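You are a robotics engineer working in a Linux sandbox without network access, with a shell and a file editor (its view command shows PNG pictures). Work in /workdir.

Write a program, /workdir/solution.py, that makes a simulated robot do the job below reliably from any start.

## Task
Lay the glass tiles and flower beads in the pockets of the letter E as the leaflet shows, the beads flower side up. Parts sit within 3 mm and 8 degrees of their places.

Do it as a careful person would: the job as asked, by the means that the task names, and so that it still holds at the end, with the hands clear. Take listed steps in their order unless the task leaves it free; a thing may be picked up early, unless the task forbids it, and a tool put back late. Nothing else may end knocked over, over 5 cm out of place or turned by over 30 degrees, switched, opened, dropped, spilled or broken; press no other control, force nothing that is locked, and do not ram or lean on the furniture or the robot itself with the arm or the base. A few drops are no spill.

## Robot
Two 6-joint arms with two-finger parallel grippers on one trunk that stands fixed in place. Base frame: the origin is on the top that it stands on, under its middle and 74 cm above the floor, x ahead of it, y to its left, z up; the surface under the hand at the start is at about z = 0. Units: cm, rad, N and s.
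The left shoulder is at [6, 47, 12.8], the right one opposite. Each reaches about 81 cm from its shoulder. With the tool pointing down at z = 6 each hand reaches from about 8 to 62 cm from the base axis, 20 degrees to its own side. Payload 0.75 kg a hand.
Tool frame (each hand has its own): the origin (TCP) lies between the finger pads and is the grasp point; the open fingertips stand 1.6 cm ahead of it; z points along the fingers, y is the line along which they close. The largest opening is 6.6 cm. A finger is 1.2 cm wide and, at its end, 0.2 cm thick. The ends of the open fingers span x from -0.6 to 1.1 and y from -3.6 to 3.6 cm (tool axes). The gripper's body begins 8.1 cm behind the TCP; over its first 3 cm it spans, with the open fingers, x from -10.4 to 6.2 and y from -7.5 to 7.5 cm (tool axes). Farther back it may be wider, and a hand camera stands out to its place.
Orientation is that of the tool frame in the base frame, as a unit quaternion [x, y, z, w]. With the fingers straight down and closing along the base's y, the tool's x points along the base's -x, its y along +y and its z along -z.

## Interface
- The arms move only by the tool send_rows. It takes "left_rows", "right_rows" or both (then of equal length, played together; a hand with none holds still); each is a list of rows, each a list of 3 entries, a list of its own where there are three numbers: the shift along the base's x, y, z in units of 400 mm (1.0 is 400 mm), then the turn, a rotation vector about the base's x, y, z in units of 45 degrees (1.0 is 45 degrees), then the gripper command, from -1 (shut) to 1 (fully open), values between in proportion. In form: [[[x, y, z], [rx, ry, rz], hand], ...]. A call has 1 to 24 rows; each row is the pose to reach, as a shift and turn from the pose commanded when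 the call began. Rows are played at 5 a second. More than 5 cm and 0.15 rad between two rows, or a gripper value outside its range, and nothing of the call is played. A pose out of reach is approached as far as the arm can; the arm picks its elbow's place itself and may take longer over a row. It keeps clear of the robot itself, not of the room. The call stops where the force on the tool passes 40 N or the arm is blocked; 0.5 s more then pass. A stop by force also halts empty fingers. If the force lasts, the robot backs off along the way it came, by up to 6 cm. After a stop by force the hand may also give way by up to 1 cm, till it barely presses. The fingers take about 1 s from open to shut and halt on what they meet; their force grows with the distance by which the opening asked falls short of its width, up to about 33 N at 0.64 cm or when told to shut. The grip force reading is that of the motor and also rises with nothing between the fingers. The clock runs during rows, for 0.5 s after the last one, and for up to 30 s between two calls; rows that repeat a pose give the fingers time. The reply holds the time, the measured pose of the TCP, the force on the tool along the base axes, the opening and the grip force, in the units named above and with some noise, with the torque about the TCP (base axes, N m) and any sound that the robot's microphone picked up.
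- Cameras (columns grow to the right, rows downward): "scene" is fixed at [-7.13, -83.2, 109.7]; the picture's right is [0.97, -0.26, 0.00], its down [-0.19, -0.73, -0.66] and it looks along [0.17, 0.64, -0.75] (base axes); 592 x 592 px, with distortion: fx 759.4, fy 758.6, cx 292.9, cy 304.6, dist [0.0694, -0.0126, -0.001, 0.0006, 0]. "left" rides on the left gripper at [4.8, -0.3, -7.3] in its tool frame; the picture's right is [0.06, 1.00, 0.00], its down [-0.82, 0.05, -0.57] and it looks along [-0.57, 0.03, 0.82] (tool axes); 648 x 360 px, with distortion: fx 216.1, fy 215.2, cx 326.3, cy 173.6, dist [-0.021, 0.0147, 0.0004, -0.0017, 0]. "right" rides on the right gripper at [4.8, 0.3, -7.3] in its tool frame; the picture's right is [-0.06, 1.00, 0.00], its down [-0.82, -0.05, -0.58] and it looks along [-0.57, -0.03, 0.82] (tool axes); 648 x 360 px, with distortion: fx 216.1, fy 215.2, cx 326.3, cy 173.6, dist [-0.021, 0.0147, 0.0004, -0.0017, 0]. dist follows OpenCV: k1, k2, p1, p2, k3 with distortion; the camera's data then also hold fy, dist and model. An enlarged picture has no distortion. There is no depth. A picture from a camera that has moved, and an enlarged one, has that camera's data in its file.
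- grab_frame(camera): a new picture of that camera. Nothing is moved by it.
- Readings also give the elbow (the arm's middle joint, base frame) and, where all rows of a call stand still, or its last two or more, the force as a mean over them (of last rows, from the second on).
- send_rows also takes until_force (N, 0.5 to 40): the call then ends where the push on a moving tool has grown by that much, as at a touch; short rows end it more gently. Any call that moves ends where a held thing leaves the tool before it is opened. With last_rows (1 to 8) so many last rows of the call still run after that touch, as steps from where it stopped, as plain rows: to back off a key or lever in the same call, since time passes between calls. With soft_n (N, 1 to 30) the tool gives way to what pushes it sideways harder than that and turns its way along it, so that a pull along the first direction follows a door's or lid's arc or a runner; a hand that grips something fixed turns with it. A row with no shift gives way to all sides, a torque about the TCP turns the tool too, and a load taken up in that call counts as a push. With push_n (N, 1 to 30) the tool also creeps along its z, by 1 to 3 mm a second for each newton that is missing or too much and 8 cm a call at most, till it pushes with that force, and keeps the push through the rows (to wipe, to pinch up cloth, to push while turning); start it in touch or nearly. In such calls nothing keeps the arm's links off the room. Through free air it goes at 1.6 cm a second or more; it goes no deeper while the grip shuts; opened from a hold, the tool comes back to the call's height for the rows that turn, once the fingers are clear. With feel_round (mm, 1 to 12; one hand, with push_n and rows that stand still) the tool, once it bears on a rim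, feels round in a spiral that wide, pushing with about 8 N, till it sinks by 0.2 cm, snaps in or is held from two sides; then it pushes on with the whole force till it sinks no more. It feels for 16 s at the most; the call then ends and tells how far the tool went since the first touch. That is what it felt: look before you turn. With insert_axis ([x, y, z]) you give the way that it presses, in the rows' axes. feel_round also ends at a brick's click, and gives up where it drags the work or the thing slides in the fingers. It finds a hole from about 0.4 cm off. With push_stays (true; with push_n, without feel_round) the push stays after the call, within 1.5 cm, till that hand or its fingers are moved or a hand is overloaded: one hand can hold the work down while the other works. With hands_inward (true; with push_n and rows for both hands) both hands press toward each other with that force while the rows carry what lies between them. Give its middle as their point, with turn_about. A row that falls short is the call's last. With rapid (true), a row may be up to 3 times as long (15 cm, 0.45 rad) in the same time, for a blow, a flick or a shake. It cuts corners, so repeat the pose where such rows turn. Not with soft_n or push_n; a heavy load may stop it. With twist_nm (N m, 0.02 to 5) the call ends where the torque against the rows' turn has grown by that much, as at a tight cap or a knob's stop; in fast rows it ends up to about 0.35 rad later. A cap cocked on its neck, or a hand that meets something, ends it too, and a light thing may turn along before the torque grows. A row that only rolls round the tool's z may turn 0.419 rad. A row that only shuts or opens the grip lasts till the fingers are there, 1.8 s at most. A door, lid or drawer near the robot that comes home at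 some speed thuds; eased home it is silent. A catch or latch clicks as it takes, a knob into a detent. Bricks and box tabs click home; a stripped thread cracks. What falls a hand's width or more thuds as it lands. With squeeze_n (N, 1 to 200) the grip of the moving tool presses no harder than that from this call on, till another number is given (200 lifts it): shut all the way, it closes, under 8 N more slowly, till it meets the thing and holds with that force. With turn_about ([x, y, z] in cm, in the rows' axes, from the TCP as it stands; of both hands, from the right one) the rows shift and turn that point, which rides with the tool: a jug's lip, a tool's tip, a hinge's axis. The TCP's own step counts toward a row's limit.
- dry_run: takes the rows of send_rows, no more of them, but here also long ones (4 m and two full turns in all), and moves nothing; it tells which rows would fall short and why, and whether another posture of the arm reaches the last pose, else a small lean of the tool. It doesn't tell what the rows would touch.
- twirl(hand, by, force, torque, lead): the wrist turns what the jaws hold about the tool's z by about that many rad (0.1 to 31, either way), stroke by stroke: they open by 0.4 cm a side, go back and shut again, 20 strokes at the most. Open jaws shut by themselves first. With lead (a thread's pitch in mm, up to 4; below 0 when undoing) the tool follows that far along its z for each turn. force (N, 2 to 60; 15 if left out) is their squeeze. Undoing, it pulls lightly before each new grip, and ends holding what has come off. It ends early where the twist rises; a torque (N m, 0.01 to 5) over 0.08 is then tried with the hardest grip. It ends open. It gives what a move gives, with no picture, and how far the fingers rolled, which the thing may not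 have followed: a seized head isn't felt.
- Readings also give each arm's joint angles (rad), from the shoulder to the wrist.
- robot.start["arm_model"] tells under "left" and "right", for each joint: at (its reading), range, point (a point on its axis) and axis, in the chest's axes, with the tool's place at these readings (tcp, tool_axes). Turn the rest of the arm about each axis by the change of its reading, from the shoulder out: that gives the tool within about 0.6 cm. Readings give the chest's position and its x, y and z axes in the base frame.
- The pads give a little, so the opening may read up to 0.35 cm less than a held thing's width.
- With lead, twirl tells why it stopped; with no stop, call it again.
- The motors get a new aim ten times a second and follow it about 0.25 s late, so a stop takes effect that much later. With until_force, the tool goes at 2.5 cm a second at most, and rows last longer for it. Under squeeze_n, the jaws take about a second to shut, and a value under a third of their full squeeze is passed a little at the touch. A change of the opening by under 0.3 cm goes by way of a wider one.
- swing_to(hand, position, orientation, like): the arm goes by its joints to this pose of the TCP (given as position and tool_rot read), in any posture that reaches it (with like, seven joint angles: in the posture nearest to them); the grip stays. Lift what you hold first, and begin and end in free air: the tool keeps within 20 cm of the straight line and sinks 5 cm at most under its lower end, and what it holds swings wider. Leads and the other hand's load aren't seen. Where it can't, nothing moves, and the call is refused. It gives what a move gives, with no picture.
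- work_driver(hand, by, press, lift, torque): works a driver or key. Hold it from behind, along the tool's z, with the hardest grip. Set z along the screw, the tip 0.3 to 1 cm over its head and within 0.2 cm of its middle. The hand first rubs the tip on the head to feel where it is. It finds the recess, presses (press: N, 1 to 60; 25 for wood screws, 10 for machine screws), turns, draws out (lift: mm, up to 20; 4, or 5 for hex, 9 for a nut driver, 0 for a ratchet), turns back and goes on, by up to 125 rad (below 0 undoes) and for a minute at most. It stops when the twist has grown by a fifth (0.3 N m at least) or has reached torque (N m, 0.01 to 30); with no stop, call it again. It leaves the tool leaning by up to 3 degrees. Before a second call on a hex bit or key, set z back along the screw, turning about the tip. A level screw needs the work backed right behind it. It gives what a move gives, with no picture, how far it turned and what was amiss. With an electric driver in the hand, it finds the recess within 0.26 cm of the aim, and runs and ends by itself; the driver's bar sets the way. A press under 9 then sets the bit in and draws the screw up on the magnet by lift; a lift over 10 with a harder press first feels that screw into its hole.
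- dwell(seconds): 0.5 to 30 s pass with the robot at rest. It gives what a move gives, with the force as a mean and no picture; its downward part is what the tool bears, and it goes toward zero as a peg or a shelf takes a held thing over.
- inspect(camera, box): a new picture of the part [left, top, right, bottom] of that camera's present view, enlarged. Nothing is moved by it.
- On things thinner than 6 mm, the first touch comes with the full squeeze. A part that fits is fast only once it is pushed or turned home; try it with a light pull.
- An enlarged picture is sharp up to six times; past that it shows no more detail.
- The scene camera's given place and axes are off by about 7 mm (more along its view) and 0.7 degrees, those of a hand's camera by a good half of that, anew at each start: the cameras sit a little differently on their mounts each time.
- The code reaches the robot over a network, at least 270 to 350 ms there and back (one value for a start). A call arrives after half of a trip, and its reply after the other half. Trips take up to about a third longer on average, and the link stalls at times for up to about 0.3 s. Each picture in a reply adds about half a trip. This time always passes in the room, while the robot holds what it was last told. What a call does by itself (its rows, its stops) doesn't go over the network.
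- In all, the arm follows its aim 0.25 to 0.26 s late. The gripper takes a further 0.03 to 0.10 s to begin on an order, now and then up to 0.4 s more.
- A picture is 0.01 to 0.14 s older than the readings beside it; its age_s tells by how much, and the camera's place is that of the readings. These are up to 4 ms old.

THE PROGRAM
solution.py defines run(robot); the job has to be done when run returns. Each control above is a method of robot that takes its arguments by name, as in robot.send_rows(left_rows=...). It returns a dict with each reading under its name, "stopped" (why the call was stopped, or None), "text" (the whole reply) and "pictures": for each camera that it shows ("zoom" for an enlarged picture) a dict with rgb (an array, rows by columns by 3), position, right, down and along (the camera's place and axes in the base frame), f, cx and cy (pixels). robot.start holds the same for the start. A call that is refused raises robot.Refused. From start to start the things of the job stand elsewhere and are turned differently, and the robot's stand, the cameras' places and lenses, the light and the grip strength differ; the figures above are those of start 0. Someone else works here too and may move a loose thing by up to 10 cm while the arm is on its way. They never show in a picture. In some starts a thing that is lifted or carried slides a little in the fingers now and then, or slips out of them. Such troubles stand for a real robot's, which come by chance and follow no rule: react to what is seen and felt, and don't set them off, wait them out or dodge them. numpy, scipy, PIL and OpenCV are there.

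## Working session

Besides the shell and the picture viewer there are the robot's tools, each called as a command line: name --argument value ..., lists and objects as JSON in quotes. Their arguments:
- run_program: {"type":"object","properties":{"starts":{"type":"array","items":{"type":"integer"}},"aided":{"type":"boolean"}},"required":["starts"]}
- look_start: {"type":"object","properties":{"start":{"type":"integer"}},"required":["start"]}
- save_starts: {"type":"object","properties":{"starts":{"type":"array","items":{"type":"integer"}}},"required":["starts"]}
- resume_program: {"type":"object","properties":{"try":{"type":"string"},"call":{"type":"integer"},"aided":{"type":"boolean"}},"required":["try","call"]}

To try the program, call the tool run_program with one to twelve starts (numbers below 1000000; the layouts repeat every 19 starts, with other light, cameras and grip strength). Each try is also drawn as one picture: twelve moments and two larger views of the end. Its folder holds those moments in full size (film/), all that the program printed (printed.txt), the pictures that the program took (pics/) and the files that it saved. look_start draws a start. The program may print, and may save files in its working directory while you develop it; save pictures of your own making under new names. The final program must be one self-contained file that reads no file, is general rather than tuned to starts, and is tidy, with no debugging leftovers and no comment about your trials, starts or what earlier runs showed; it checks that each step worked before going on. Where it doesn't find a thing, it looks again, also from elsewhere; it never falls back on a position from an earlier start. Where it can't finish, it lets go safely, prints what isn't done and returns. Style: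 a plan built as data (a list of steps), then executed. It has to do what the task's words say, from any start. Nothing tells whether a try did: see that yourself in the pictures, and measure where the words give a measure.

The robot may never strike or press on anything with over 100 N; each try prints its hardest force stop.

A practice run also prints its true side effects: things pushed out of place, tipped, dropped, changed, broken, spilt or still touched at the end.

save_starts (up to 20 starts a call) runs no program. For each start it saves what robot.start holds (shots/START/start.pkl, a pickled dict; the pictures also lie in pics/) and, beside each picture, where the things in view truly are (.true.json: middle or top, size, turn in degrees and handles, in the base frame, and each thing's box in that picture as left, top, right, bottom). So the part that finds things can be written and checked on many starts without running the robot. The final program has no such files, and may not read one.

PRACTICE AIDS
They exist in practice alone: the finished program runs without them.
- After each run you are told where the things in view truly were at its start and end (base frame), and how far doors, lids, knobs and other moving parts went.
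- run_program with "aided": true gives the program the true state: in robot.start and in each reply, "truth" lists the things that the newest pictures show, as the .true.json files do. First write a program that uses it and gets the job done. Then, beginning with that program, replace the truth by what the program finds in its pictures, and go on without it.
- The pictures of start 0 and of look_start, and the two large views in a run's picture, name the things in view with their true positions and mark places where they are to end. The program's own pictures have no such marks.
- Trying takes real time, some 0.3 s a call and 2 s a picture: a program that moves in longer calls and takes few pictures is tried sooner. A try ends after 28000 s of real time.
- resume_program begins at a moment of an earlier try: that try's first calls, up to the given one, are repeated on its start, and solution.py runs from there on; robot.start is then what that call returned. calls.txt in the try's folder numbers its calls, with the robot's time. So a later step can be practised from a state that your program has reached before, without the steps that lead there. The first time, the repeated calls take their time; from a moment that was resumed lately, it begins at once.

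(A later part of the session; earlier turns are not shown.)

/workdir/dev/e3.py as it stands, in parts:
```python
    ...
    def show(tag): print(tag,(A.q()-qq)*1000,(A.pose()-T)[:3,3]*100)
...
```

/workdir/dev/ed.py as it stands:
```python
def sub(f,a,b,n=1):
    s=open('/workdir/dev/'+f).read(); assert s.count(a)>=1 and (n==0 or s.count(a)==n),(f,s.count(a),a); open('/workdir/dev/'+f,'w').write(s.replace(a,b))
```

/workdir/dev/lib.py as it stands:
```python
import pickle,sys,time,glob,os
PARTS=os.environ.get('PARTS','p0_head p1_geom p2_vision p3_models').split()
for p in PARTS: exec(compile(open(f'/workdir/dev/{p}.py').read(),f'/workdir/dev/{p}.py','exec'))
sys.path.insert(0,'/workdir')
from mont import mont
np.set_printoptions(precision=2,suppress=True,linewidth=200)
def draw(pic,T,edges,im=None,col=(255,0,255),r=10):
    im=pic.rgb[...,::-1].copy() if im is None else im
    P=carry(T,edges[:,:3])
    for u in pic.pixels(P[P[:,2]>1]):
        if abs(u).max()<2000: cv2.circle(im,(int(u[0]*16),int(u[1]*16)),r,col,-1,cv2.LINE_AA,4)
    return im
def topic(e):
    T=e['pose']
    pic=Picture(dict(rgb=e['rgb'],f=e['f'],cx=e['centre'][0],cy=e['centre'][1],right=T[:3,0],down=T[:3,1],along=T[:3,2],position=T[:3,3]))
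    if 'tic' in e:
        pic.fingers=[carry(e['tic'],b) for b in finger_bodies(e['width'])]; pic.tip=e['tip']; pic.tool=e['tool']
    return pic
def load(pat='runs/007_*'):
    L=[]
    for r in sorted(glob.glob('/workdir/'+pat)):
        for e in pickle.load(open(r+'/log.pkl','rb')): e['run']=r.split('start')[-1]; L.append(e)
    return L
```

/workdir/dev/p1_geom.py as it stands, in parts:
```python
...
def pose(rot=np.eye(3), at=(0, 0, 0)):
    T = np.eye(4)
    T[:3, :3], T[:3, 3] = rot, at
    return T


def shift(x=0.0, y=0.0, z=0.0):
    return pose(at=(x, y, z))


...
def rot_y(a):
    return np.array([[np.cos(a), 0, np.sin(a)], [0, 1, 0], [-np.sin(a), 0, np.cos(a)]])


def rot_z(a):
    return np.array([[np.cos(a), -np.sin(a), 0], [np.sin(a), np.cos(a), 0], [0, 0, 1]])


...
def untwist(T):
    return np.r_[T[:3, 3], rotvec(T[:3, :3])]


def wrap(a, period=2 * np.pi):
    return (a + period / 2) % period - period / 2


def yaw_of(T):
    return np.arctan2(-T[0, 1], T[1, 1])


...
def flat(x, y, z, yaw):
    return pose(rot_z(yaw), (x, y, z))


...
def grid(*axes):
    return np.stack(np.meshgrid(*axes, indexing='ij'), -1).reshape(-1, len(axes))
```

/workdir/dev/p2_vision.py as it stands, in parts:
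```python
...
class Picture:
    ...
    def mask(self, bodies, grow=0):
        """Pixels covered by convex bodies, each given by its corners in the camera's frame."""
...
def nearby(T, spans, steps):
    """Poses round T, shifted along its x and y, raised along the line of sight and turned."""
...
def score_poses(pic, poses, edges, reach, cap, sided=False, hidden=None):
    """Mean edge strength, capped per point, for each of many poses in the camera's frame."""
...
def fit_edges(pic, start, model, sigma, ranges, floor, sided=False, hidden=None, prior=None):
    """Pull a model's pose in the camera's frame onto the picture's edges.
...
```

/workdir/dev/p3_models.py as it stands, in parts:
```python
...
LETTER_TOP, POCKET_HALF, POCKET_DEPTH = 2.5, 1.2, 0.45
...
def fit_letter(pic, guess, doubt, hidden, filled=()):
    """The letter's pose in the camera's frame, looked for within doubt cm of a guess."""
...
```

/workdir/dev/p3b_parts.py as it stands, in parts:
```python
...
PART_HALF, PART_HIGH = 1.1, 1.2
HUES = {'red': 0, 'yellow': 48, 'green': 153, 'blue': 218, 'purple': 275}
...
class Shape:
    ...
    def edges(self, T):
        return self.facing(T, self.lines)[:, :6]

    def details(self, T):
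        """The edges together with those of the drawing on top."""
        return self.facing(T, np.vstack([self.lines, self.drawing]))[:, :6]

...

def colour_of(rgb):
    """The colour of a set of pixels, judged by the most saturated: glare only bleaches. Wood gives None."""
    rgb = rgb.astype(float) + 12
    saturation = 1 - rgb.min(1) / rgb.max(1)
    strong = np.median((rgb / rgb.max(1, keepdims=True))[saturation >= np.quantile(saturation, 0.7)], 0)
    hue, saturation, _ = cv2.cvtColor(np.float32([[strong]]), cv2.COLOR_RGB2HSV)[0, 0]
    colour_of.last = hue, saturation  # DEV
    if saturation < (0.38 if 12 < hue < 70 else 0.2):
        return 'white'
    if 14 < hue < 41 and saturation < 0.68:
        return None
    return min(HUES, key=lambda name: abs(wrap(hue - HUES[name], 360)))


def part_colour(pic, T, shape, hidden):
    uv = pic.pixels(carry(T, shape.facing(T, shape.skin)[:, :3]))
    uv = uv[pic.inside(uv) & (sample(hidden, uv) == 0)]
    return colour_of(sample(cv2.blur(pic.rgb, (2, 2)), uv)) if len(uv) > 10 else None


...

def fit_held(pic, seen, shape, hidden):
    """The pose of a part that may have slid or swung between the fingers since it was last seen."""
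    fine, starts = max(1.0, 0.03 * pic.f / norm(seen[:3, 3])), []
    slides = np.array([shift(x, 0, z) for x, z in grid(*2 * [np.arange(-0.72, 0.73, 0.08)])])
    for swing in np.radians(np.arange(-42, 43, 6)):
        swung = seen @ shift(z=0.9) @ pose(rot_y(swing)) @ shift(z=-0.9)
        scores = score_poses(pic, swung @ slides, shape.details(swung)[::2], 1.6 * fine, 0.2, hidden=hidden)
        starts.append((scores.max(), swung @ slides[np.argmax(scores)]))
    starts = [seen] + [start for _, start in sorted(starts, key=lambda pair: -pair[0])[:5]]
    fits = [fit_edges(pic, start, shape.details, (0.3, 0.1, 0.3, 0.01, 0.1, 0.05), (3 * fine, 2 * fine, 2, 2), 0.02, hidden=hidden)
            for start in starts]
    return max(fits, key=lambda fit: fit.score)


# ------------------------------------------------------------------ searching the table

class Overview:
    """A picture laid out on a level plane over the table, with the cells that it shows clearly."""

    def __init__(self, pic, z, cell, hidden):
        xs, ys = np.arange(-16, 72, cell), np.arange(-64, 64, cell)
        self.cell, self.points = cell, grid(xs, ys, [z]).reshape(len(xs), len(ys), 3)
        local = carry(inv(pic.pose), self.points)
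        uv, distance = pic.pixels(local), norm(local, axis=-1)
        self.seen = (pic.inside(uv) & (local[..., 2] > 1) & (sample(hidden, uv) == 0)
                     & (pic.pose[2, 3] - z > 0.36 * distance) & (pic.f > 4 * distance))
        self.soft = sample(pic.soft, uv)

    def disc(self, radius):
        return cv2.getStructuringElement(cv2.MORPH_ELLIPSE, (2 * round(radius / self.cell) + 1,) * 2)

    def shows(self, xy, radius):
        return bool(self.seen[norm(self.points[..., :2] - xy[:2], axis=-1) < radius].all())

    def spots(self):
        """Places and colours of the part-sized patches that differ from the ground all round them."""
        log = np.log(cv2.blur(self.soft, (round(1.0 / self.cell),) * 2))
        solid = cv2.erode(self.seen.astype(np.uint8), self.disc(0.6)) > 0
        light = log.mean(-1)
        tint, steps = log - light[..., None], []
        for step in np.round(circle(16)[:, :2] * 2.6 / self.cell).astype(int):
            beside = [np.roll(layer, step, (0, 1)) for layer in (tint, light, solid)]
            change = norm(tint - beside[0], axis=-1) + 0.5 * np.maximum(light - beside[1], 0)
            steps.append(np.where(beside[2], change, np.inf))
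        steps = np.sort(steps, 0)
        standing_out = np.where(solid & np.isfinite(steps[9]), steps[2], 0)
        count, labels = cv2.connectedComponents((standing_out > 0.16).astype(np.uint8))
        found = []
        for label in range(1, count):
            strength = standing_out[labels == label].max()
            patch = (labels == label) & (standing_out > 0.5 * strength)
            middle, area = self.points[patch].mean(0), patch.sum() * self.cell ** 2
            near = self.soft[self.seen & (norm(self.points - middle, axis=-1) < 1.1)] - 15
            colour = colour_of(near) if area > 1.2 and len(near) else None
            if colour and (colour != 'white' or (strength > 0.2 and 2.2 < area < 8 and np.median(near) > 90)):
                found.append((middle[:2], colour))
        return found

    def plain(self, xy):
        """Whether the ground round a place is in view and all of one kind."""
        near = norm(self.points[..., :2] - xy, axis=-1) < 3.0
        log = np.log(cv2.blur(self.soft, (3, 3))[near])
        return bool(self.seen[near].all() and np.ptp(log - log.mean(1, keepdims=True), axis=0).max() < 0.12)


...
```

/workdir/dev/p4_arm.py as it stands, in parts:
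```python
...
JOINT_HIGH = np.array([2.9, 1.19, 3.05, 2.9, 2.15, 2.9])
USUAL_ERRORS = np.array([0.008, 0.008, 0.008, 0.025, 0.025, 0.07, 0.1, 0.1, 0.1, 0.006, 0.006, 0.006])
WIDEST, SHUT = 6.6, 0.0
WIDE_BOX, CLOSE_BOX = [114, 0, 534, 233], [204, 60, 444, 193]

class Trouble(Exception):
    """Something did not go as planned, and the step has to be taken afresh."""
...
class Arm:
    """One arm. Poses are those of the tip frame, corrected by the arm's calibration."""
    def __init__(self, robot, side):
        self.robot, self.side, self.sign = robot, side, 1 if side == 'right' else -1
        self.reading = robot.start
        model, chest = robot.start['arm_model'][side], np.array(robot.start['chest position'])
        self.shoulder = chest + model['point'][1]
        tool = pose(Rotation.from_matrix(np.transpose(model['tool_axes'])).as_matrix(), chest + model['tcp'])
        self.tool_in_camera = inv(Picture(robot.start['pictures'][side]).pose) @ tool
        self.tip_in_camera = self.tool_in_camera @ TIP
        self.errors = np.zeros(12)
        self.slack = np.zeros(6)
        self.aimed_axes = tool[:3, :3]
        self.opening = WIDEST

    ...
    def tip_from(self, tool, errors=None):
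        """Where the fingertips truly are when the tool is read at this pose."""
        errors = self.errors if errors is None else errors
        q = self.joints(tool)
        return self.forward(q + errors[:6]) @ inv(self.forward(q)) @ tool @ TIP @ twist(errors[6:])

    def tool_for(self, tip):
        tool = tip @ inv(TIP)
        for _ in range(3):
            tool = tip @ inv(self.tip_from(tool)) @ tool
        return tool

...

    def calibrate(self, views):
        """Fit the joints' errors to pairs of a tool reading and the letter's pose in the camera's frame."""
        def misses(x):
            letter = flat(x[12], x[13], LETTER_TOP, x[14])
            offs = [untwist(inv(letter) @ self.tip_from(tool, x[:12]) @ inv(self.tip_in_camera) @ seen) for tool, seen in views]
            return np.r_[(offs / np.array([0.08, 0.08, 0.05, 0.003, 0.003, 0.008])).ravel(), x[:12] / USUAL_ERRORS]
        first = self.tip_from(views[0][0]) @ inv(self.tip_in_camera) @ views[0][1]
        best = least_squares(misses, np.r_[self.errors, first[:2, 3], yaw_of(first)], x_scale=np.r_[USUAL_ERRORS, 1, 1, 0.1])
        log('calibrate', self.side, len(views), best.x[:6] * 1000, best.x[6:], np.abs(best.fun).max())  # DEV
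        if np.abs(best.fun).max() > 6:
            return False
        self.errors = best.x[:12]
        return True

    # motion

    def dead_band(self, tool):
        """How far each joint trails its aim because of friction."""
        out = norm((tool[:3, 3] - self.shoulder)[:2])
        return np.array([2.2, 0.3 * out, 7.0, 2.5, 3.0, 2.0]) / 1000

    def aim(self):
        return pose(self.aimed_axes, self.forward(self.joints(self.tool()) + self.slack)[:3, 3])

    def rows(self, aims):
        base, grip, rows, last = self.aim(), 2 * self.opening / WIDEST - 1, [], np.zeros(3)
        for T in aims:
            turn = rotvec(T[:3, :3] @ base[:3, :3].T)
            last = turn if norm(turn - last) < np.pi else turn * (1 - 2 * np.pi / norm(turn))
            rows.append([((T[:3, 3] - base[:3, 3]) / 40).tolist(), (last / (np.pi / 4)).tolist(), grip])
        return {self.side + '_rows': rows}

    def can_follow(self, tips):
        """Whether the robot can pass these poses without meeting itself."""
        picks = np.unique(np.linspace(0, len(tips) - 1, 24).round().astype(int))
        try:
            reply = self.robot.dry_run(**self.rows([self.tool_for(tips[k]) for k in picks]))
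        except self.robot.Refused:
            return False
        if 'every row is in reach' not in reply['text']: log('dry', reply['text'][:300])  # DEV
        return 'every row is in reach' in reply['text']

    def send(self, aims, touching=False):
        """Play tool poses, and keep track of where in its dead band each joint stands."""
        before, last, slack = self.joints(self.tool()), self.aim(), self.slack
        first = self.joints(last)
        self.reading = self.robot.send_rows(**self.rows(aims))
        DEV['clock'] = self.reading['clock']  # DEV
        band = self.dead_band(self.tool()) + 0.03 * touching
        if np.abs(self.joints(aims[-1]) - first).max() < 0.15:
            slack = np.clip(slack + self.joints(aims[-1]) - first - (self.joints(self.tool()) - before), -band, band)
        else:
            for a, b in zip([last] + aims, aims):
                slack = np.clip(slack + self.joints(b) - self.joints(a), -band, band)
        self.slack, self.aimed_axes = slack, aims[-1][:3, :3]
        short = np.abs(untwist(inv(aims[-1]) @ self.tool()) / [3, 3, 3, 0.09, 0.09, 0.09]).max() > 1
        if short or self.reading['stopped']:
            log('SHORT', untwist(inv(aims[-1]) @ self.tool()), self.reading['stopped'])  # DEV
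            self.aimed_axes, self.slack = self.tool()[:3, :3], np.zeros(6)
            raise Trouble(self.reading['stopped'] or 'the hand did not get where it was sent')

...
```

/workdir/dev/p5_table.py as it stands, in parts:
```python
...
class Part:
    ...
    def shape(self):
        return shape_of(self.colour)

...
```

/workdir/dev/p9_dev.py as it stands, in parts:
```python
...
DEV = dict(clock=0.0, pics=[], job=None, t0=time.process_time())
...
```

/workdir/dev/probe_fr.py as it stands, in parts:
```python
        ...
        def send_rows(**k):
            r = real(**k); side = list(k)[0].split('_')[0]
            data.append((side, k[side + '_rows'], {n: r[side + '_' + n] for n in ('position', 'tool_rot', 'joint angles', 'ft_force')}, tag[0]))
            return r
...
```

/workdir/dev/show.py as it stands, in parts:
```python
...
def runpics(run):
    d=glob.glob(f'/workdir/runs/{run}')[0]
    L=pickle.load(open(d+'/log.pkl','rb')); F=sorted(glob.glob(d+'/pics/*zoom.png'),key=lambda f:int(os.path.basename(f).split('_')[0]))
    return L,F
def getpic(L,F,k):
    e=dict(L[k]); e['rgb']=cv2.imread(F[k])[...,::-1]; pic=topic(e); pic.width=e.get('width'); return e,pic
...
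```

View /workdir/pics/v.png

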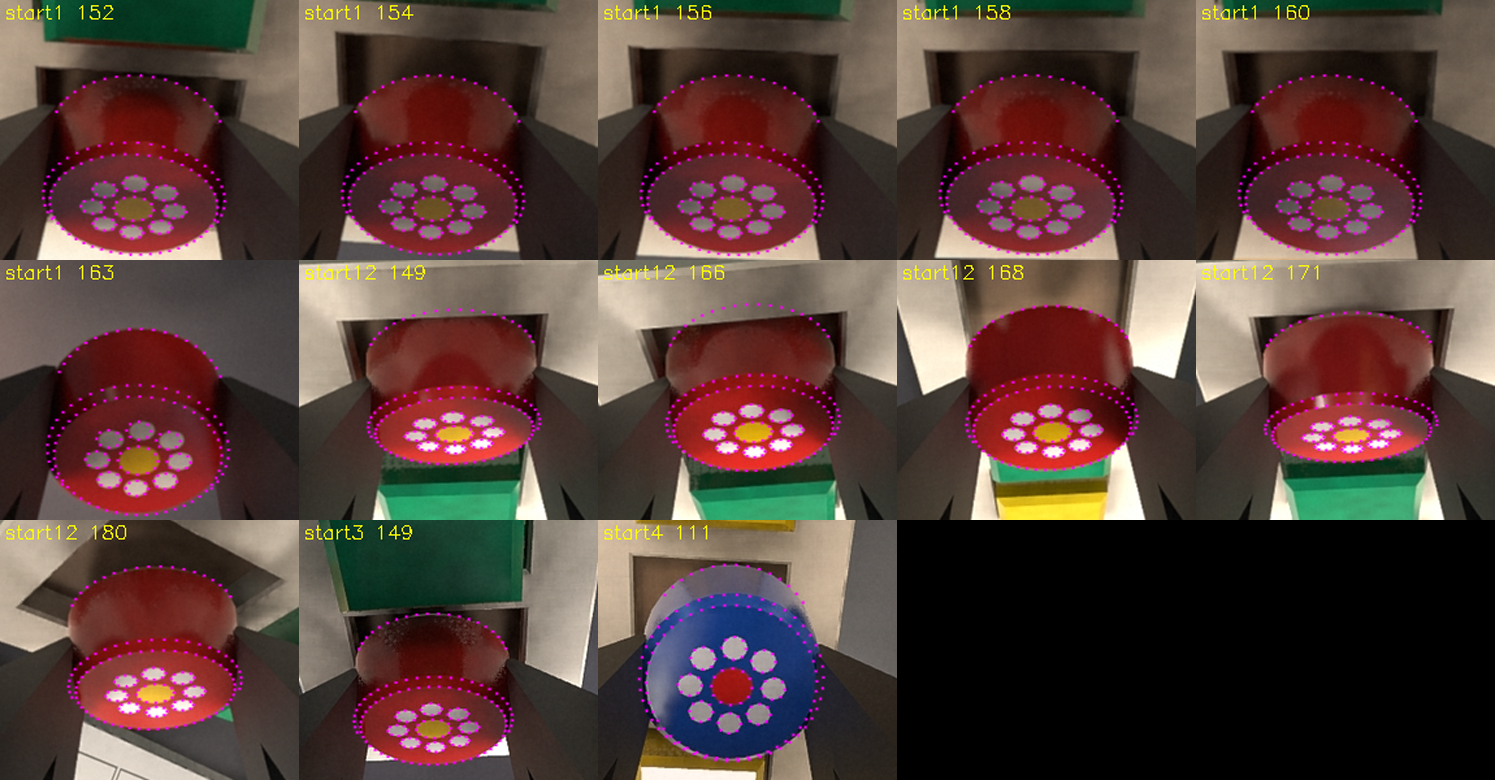

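```bash
cd /workdir && cp -r dev dev_011 && python3 - <<'EOF'
exec(open('dev/ed.py').read())
# ---- parts
s=open('dev/p3b_parts.py').read()
a=s.index('def fit_held'); b=s.index('# ------------------------------------------------------------------ searching the table')
s=s[:a]+'''def fit_held(pic, seen, shape, hidden):
    """The pose of a part that may have slid or swung between the fingers since it was last seen."""
    fine, starts = max(1.0, 0.03 * pic.f / norm(seen[:3, 3])), []
    pinch = shift(z=0.9)
    slides = np.array([shift(x, 0, z) for x, z in grid(*2 * [np.arange(-0.64, 0.65, 0.08)])])
    for swing in np.radians(np.arange(-6, 7) * (7 if shape.round else 4)):
        swung = seen @ pinch @ pose(rot_y(swing)) @ inv(pinch)
        scores = score_poses(pic, swung @ slides, shape.details(swung)[::2], 1.6 * fine, 0.2, hidden=hidden)
        starts.append((scores.max() - 0.1 * abs(swing), swung @ slides[np.argmax(scores)]))
    ranges = (3 * fine, 2 * fine, 2, 2)
    fits = [fit_edges(pic, start, shape.details, (0.3, 0.1, 0.3, 0.01, 0.1, 0.05), ranges, 0.02, hidden=hidden)
            for _, start in sorted(starts, key=lambda pair: -pair[0])[:5]]
    fits = [fit for fit in fits if norm(((fit.pose - seen) @ pinch)[:3, 3]) < 0.8]
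    unmoved = fit_edges(pic, seen, shape.details, (0.1, 0.05, 0.1, 0.01, 0.03, 0.03), ranges, 0.02, hidden=hidden)
    return max(fits + [unmoved], key=lambda fit: fit.score + 0.07 * (fit is unmoved))


def fit_anyhow(pic, middle, shape, hidden):
    """Likely poses in the camera's frame of a part that lies near a line of sight, at any height and tilt."""
    per_cm, starts = pic.f / norm(middle[:3, 3]), []
    places = nearby(middle, (0.91, 0.91, 1.81, 0), (0.15, 0.15, 0.45, 1))[0]
    for tilt in np.radians([0, 14, 30, 60, 90]):
        for turn in np.arange(0, 2 * np.pi if tilt else shape.period, np.radians(30 if shape.round else 15)):
            attitude = pose(rot_z(turn) @ rot_y(tilt)) @ shift(z=-PART_HIGH / 2)
            camera = inv(middle @ attitude)[:3, 3]
            if camera[2] > 0.3 * norm(camera):
                scores = score_poses(pic, places @ attitude, shape.edges(middle @ attitude)[::3], 0.1 * per_cm, 0.3, hidden=hidden)
                starts.append((scores.max() - 0.03 * tilt, places[np.argmax(scores)] @ attitude))
    ranges = [max(2, reach * per_cm) for reach in (0.2, 0.14, 0.1, 0.06, 0, 0)]
    return [fit_edges(pic, start, shape.edges, (0.5, 0.5, 0.5, 0.15, 0.15, 1e-4 if shape.round else 0.15), ranges, 0.02, hidden=hidden)
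            for _, start in sorted(starts, key=lambda pair: -pair[0])[:24]]


'''+s[b:]
a=s.index('def colour_of'); b=s.index('def part_colour')
s=s[:a]+'''def colour_names(image):
    """The colour of each pixel. Grey counts as white, and wood has no name."""
    hue, saturation, _ = cv2.split(cv2.cvtColor(np.float32(image), cv2.COLOR_RGB2HSV))
    names = np.array(list(HUES))[np.argmin(np.abs(wrap(hue[..., None] - list(HUES.values()), 360)), -1)]
    names[(14 < hue) & (hue < 41) & (saturation < 0.68)] = ''
    names[saturation < np.where((12 < hue) & (hue < 70), 0.38, 0.2)] = 'white'
    return names


def colour_of(rgb):
    """The colour of a set of pixels, judged by the most saturated: glare only bleaches."""
    rgb = rgb.astype(float) + 12
    saturation = 1 - rgb.min(1) / rgb.max(1)
    strong = np.median((rgb / rgb.max(1, keepdims=True))[saturation >= np.quantile(saturation, 0.7)], 0)
    return str(colour_names([[strong]])[0, 0])


'''+s[b:]
open('dev/p3b_parts.py','w').write(s)
sub('p3b_parts.py',"if len(uv) > 10 else None","if len(uv) > 10 else ''")
sub('p3b_parts.py',"if area > 1.2 and len(near) else None","if area > 1.2 and len(near) else ''")
sub('p3b_parts.py','''    def plain(self, xy):''','''    def patches(self, colour, near):
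        """The likeliest places for a part of a known colour near a point, whatever it lies on."""
        match = (colour_names(self.soft) == colour) & self.seen & (self.soft.max(-1) > (100 if colour == 'white' else 30))
        inner, outer = (cv2.filter2D(np.float32(match), -1, disc / disc.sum()) for disc in (self.disc(0.9), self.disc(2.4)))
        likely = np.where(inner > 0.4, 2 + inner - 0.7 * outer - 0.02 * norm(self.points - near, axis=-1), 0)
        found = []
        while likely.max() > 0 and len(found) < 3:
            found.append(self.points[np.unravel_index(np.argmax(likely), likely.shape)])
            likely[norm(self.points - found[-1], axis=-1) < 2.2] = 0
        return found

    def plain(self, xy):''')

# ---- arm
s=open('dev/p4_arm.py').read()
a=s.index('    def calibrate(self, views)'); b=s.index('    # motion')
s=s[:a]+s[b:]
s+='''

def fit_errors(arms, letter):
    """Fit the arms' errors to their views of the letter. Gives the letter's pose, or None if the views disagree."""
    def misses(x):
        back, errors = inv(flat(x[0], x[1], LETTER_TOP, x[2])), x[3:].reshape(len(arms), -1)
        offs = [untwist(back @ arm.tip_from(tool, own) @ inv(arm.tip_in_camera) @ seen)
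                for arm, own in zip(arms, errors) for tool, seen in arm.views]
        return np.r_[(offs / VIEW_ERRORS).ravel(), (errors / USUAL_ERRORS).ravel()]
    first = np.r_[letter[:2, 3], yaw_of(letter), np.ravel([arm.errors for arm in arms])]
    best = least_squares(misses, first, x_scale=np.r_[1, 1, 0.1, np.tile(USUAL_ERRORS, len(arms))])
    log('calibrate', len(arms), best.x[:3], best.x[3:].reshape(len(arms), -1)[:, :6].ravel() * 1000, np.abs(best.fun).max())  # DEV
    if np.abs(best.fun).max() > 6:
        return None
    for arm, own in zip(arms, best.x[3:].reshape(len(arms), -1)):
        arm.errors = own
    return flat(best.x[0], best.x[1], LETTER_TOP, best.x[2])
'''
open('dev/p4_arm.py','w').write(s)
sub('p4_arm.py','''USUAL_ERRORS = np.array([0.008, 0.008,''','''VIEW_ERRORS = np.array([0.08, 0.08, 0.05, 0.003, 0.003, 0.008])
USUAL_ERRORS = np.array([0.014, 0.008,''')
sub('p4_arm.py','''        self.errors = np.zeros(12)
''','''        self.errors, self.views = np.zeros(12), []
''')
sub('p4_arm.py','''WIDE_BOX, CLOSE_BOX = [114, 0, 534, 233], [204, 60, 444, 193]''','''WIDE_BOX, CLOSE_BOX, AHEAD_BOX = [114, 0, 534, 233], [204, 60, 444, 193], [204, 12, 444, 145]''')
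sub('p4_arm.py','''    def rows(self, aims):
        base, grip, rows, last = self.aim(), 2 * self.opening / WIDEST - 1, [], np.zeros(3)''','''    def rows(self, base, aims):
        grip, rows, last = 2 * self.opening / WIDEST - 1, [], np.zeros(3)''')
sub('p4_arm.py','''self.rows([self.tool_for(tips[k]) for k in picks])''','''self.rows(self.aim(), [self.tool_for(tips[k]) for k in picks])''')
sub('p4_arm.py','''self.robot.send_rows(**self.rows(aims))''','''self.robot.send_rows(**self.rows(last, aims))''')
sub('p4_arm.py','''        if short or self.reading['stopped']:
            log('SHORT', untwist(inv(aims[-1]) @ self.tool()), self.reading['stopped'])  # DEV
            self.aimed_axes, self.slack = self.tool()[:3, :3], np.zeros(6)
            raise Trouble(self.reading['stopped'] or 'the hand did not get where it was sent')''','''        stopped = self.reading['stopped']
        if short or stopped:
            log('SHORT', untwist(inv(aims[-1]) @ self.tool()), stopped, self.reading['text'][:300])  # DEV
            if not stopped:
                self.reading = self.robot.send_rows(**self.rows(aims[-1], aims[-2::-1] + [last]))
            self.aimed_axes, self.slack = self.tool()[:3, :3], np.zeros(6)
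            raise Trouble(stopped or 'the hand did not get where it was sent')''')
EOF
cat > dev/c1.py <<'EOF'
exec(open('/workdir/dev/show.py').read().split("if __name__")[0])
import json
for run in sorted(glob.glob('runs/011*')):
    run=run[5:]; L,F=runpics(run); n=int(run.split('start')[1]); st=pickle.load(open(f'shots/{n%19}/start.pkl','rb'))
    class R: start=st
    arms=[Arm(R,'left'),Arm(R,'right')]
    for arm,ks,kk in zip(arms,((2,3,4),(5,6,7)),(5,8)):
        arm.tip_in_camera=[e for e in L[8:] if e.get('side')==arm.side][0]['tic']
        for k in ks:
            e,pic=getpic(L,F,k); f=fit_letter(pic,inv(pic.pose)@L[k+1 if k not in (4,7) else k]['letter'],1.5,pic.mask(pic.fingers,3)); arm.views.append((e['tool'],f.pose))
    out=[]
    def log(*a): out.append(a)
    E=[fit_errors([a],L[8]['letter']) for a in arms]; J=fit_errors(arms,E[1])
    T=[t for t in json.load(open(f'shots/{n}/pics/000_scene.true.json'))['things'] if 'letter' in t['name']][0]
    print(run,[np.r_[X[:2,3]-T['centre'][:2],np.degrees(yaw_of(X))-T['yaw']] for X in E+[J]],out[-1][3].round(),round(out[-1][4],1))
EOF
python3 dev/c1.py; grep -h " part " runs/011*/log.txt | awk '$3=="part" && $4!=$5 {print $4,$5}' | sort | uniq -c
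```

```text
011_start0 [array([0.47, 0.67, 2.7 ]), array([ 0.58, -0.45, -0.58]), array([-0.26,  0.06,  0.35])] [ 19.   4.  -0. -43.  -1.  -8.  16.   2.  -1. -38.   3. -29.] 1.7
011_start1 [array([ 0.41, -0.13, -0.54]), array([-0.49,  0.33, -2.15]), array([ 0.25, -0.15, -0.99])] [  3.  -2.   0.  13. -28. -20. -16.  -5.  -1.  30.   8. -36.] 1.2
011_start12 [array([-0.49, -0.68, -0.66]), array([ 1.22, -0.41, -1.01]), array([ 0.55, -0.02,  0.31])] [-22.  -2.  -0.  45. -13.  24.  13.  -1.  -0. -21. -37. -13.] 1.8
011_start3 [array([-0.07, -0.08,  0.41]), array([ 0.59, -0.66, -0.52]), array([-0.17, -0.2 ,  0.3 ])] [  3.  -2.  -3.  10.   1.  14.  14.   1.  -1. -37.   5.  13.] 1.5
011_start4 [array([-0.01, -0.23, -0.01]), array([-0.68,  0.29,  0.2 ]), array([ 0.07, -0.15,  0.03])] [ -2.  -0.  -1.  16. -14. -12. -16.  -4.  -0.  15.  31.  33.] 1.3
011_start7 [array([-0.05,  0.62,  1.53]), array([ 0.1 , -0.53,  0.21]), array([-0.78,  0.03,  1.12])] [ 18.   2.  -0. -40.  25.  33.  17.   4.  -0. -34.  16. -16.] 1.6
      2 green white
      1 red white
```

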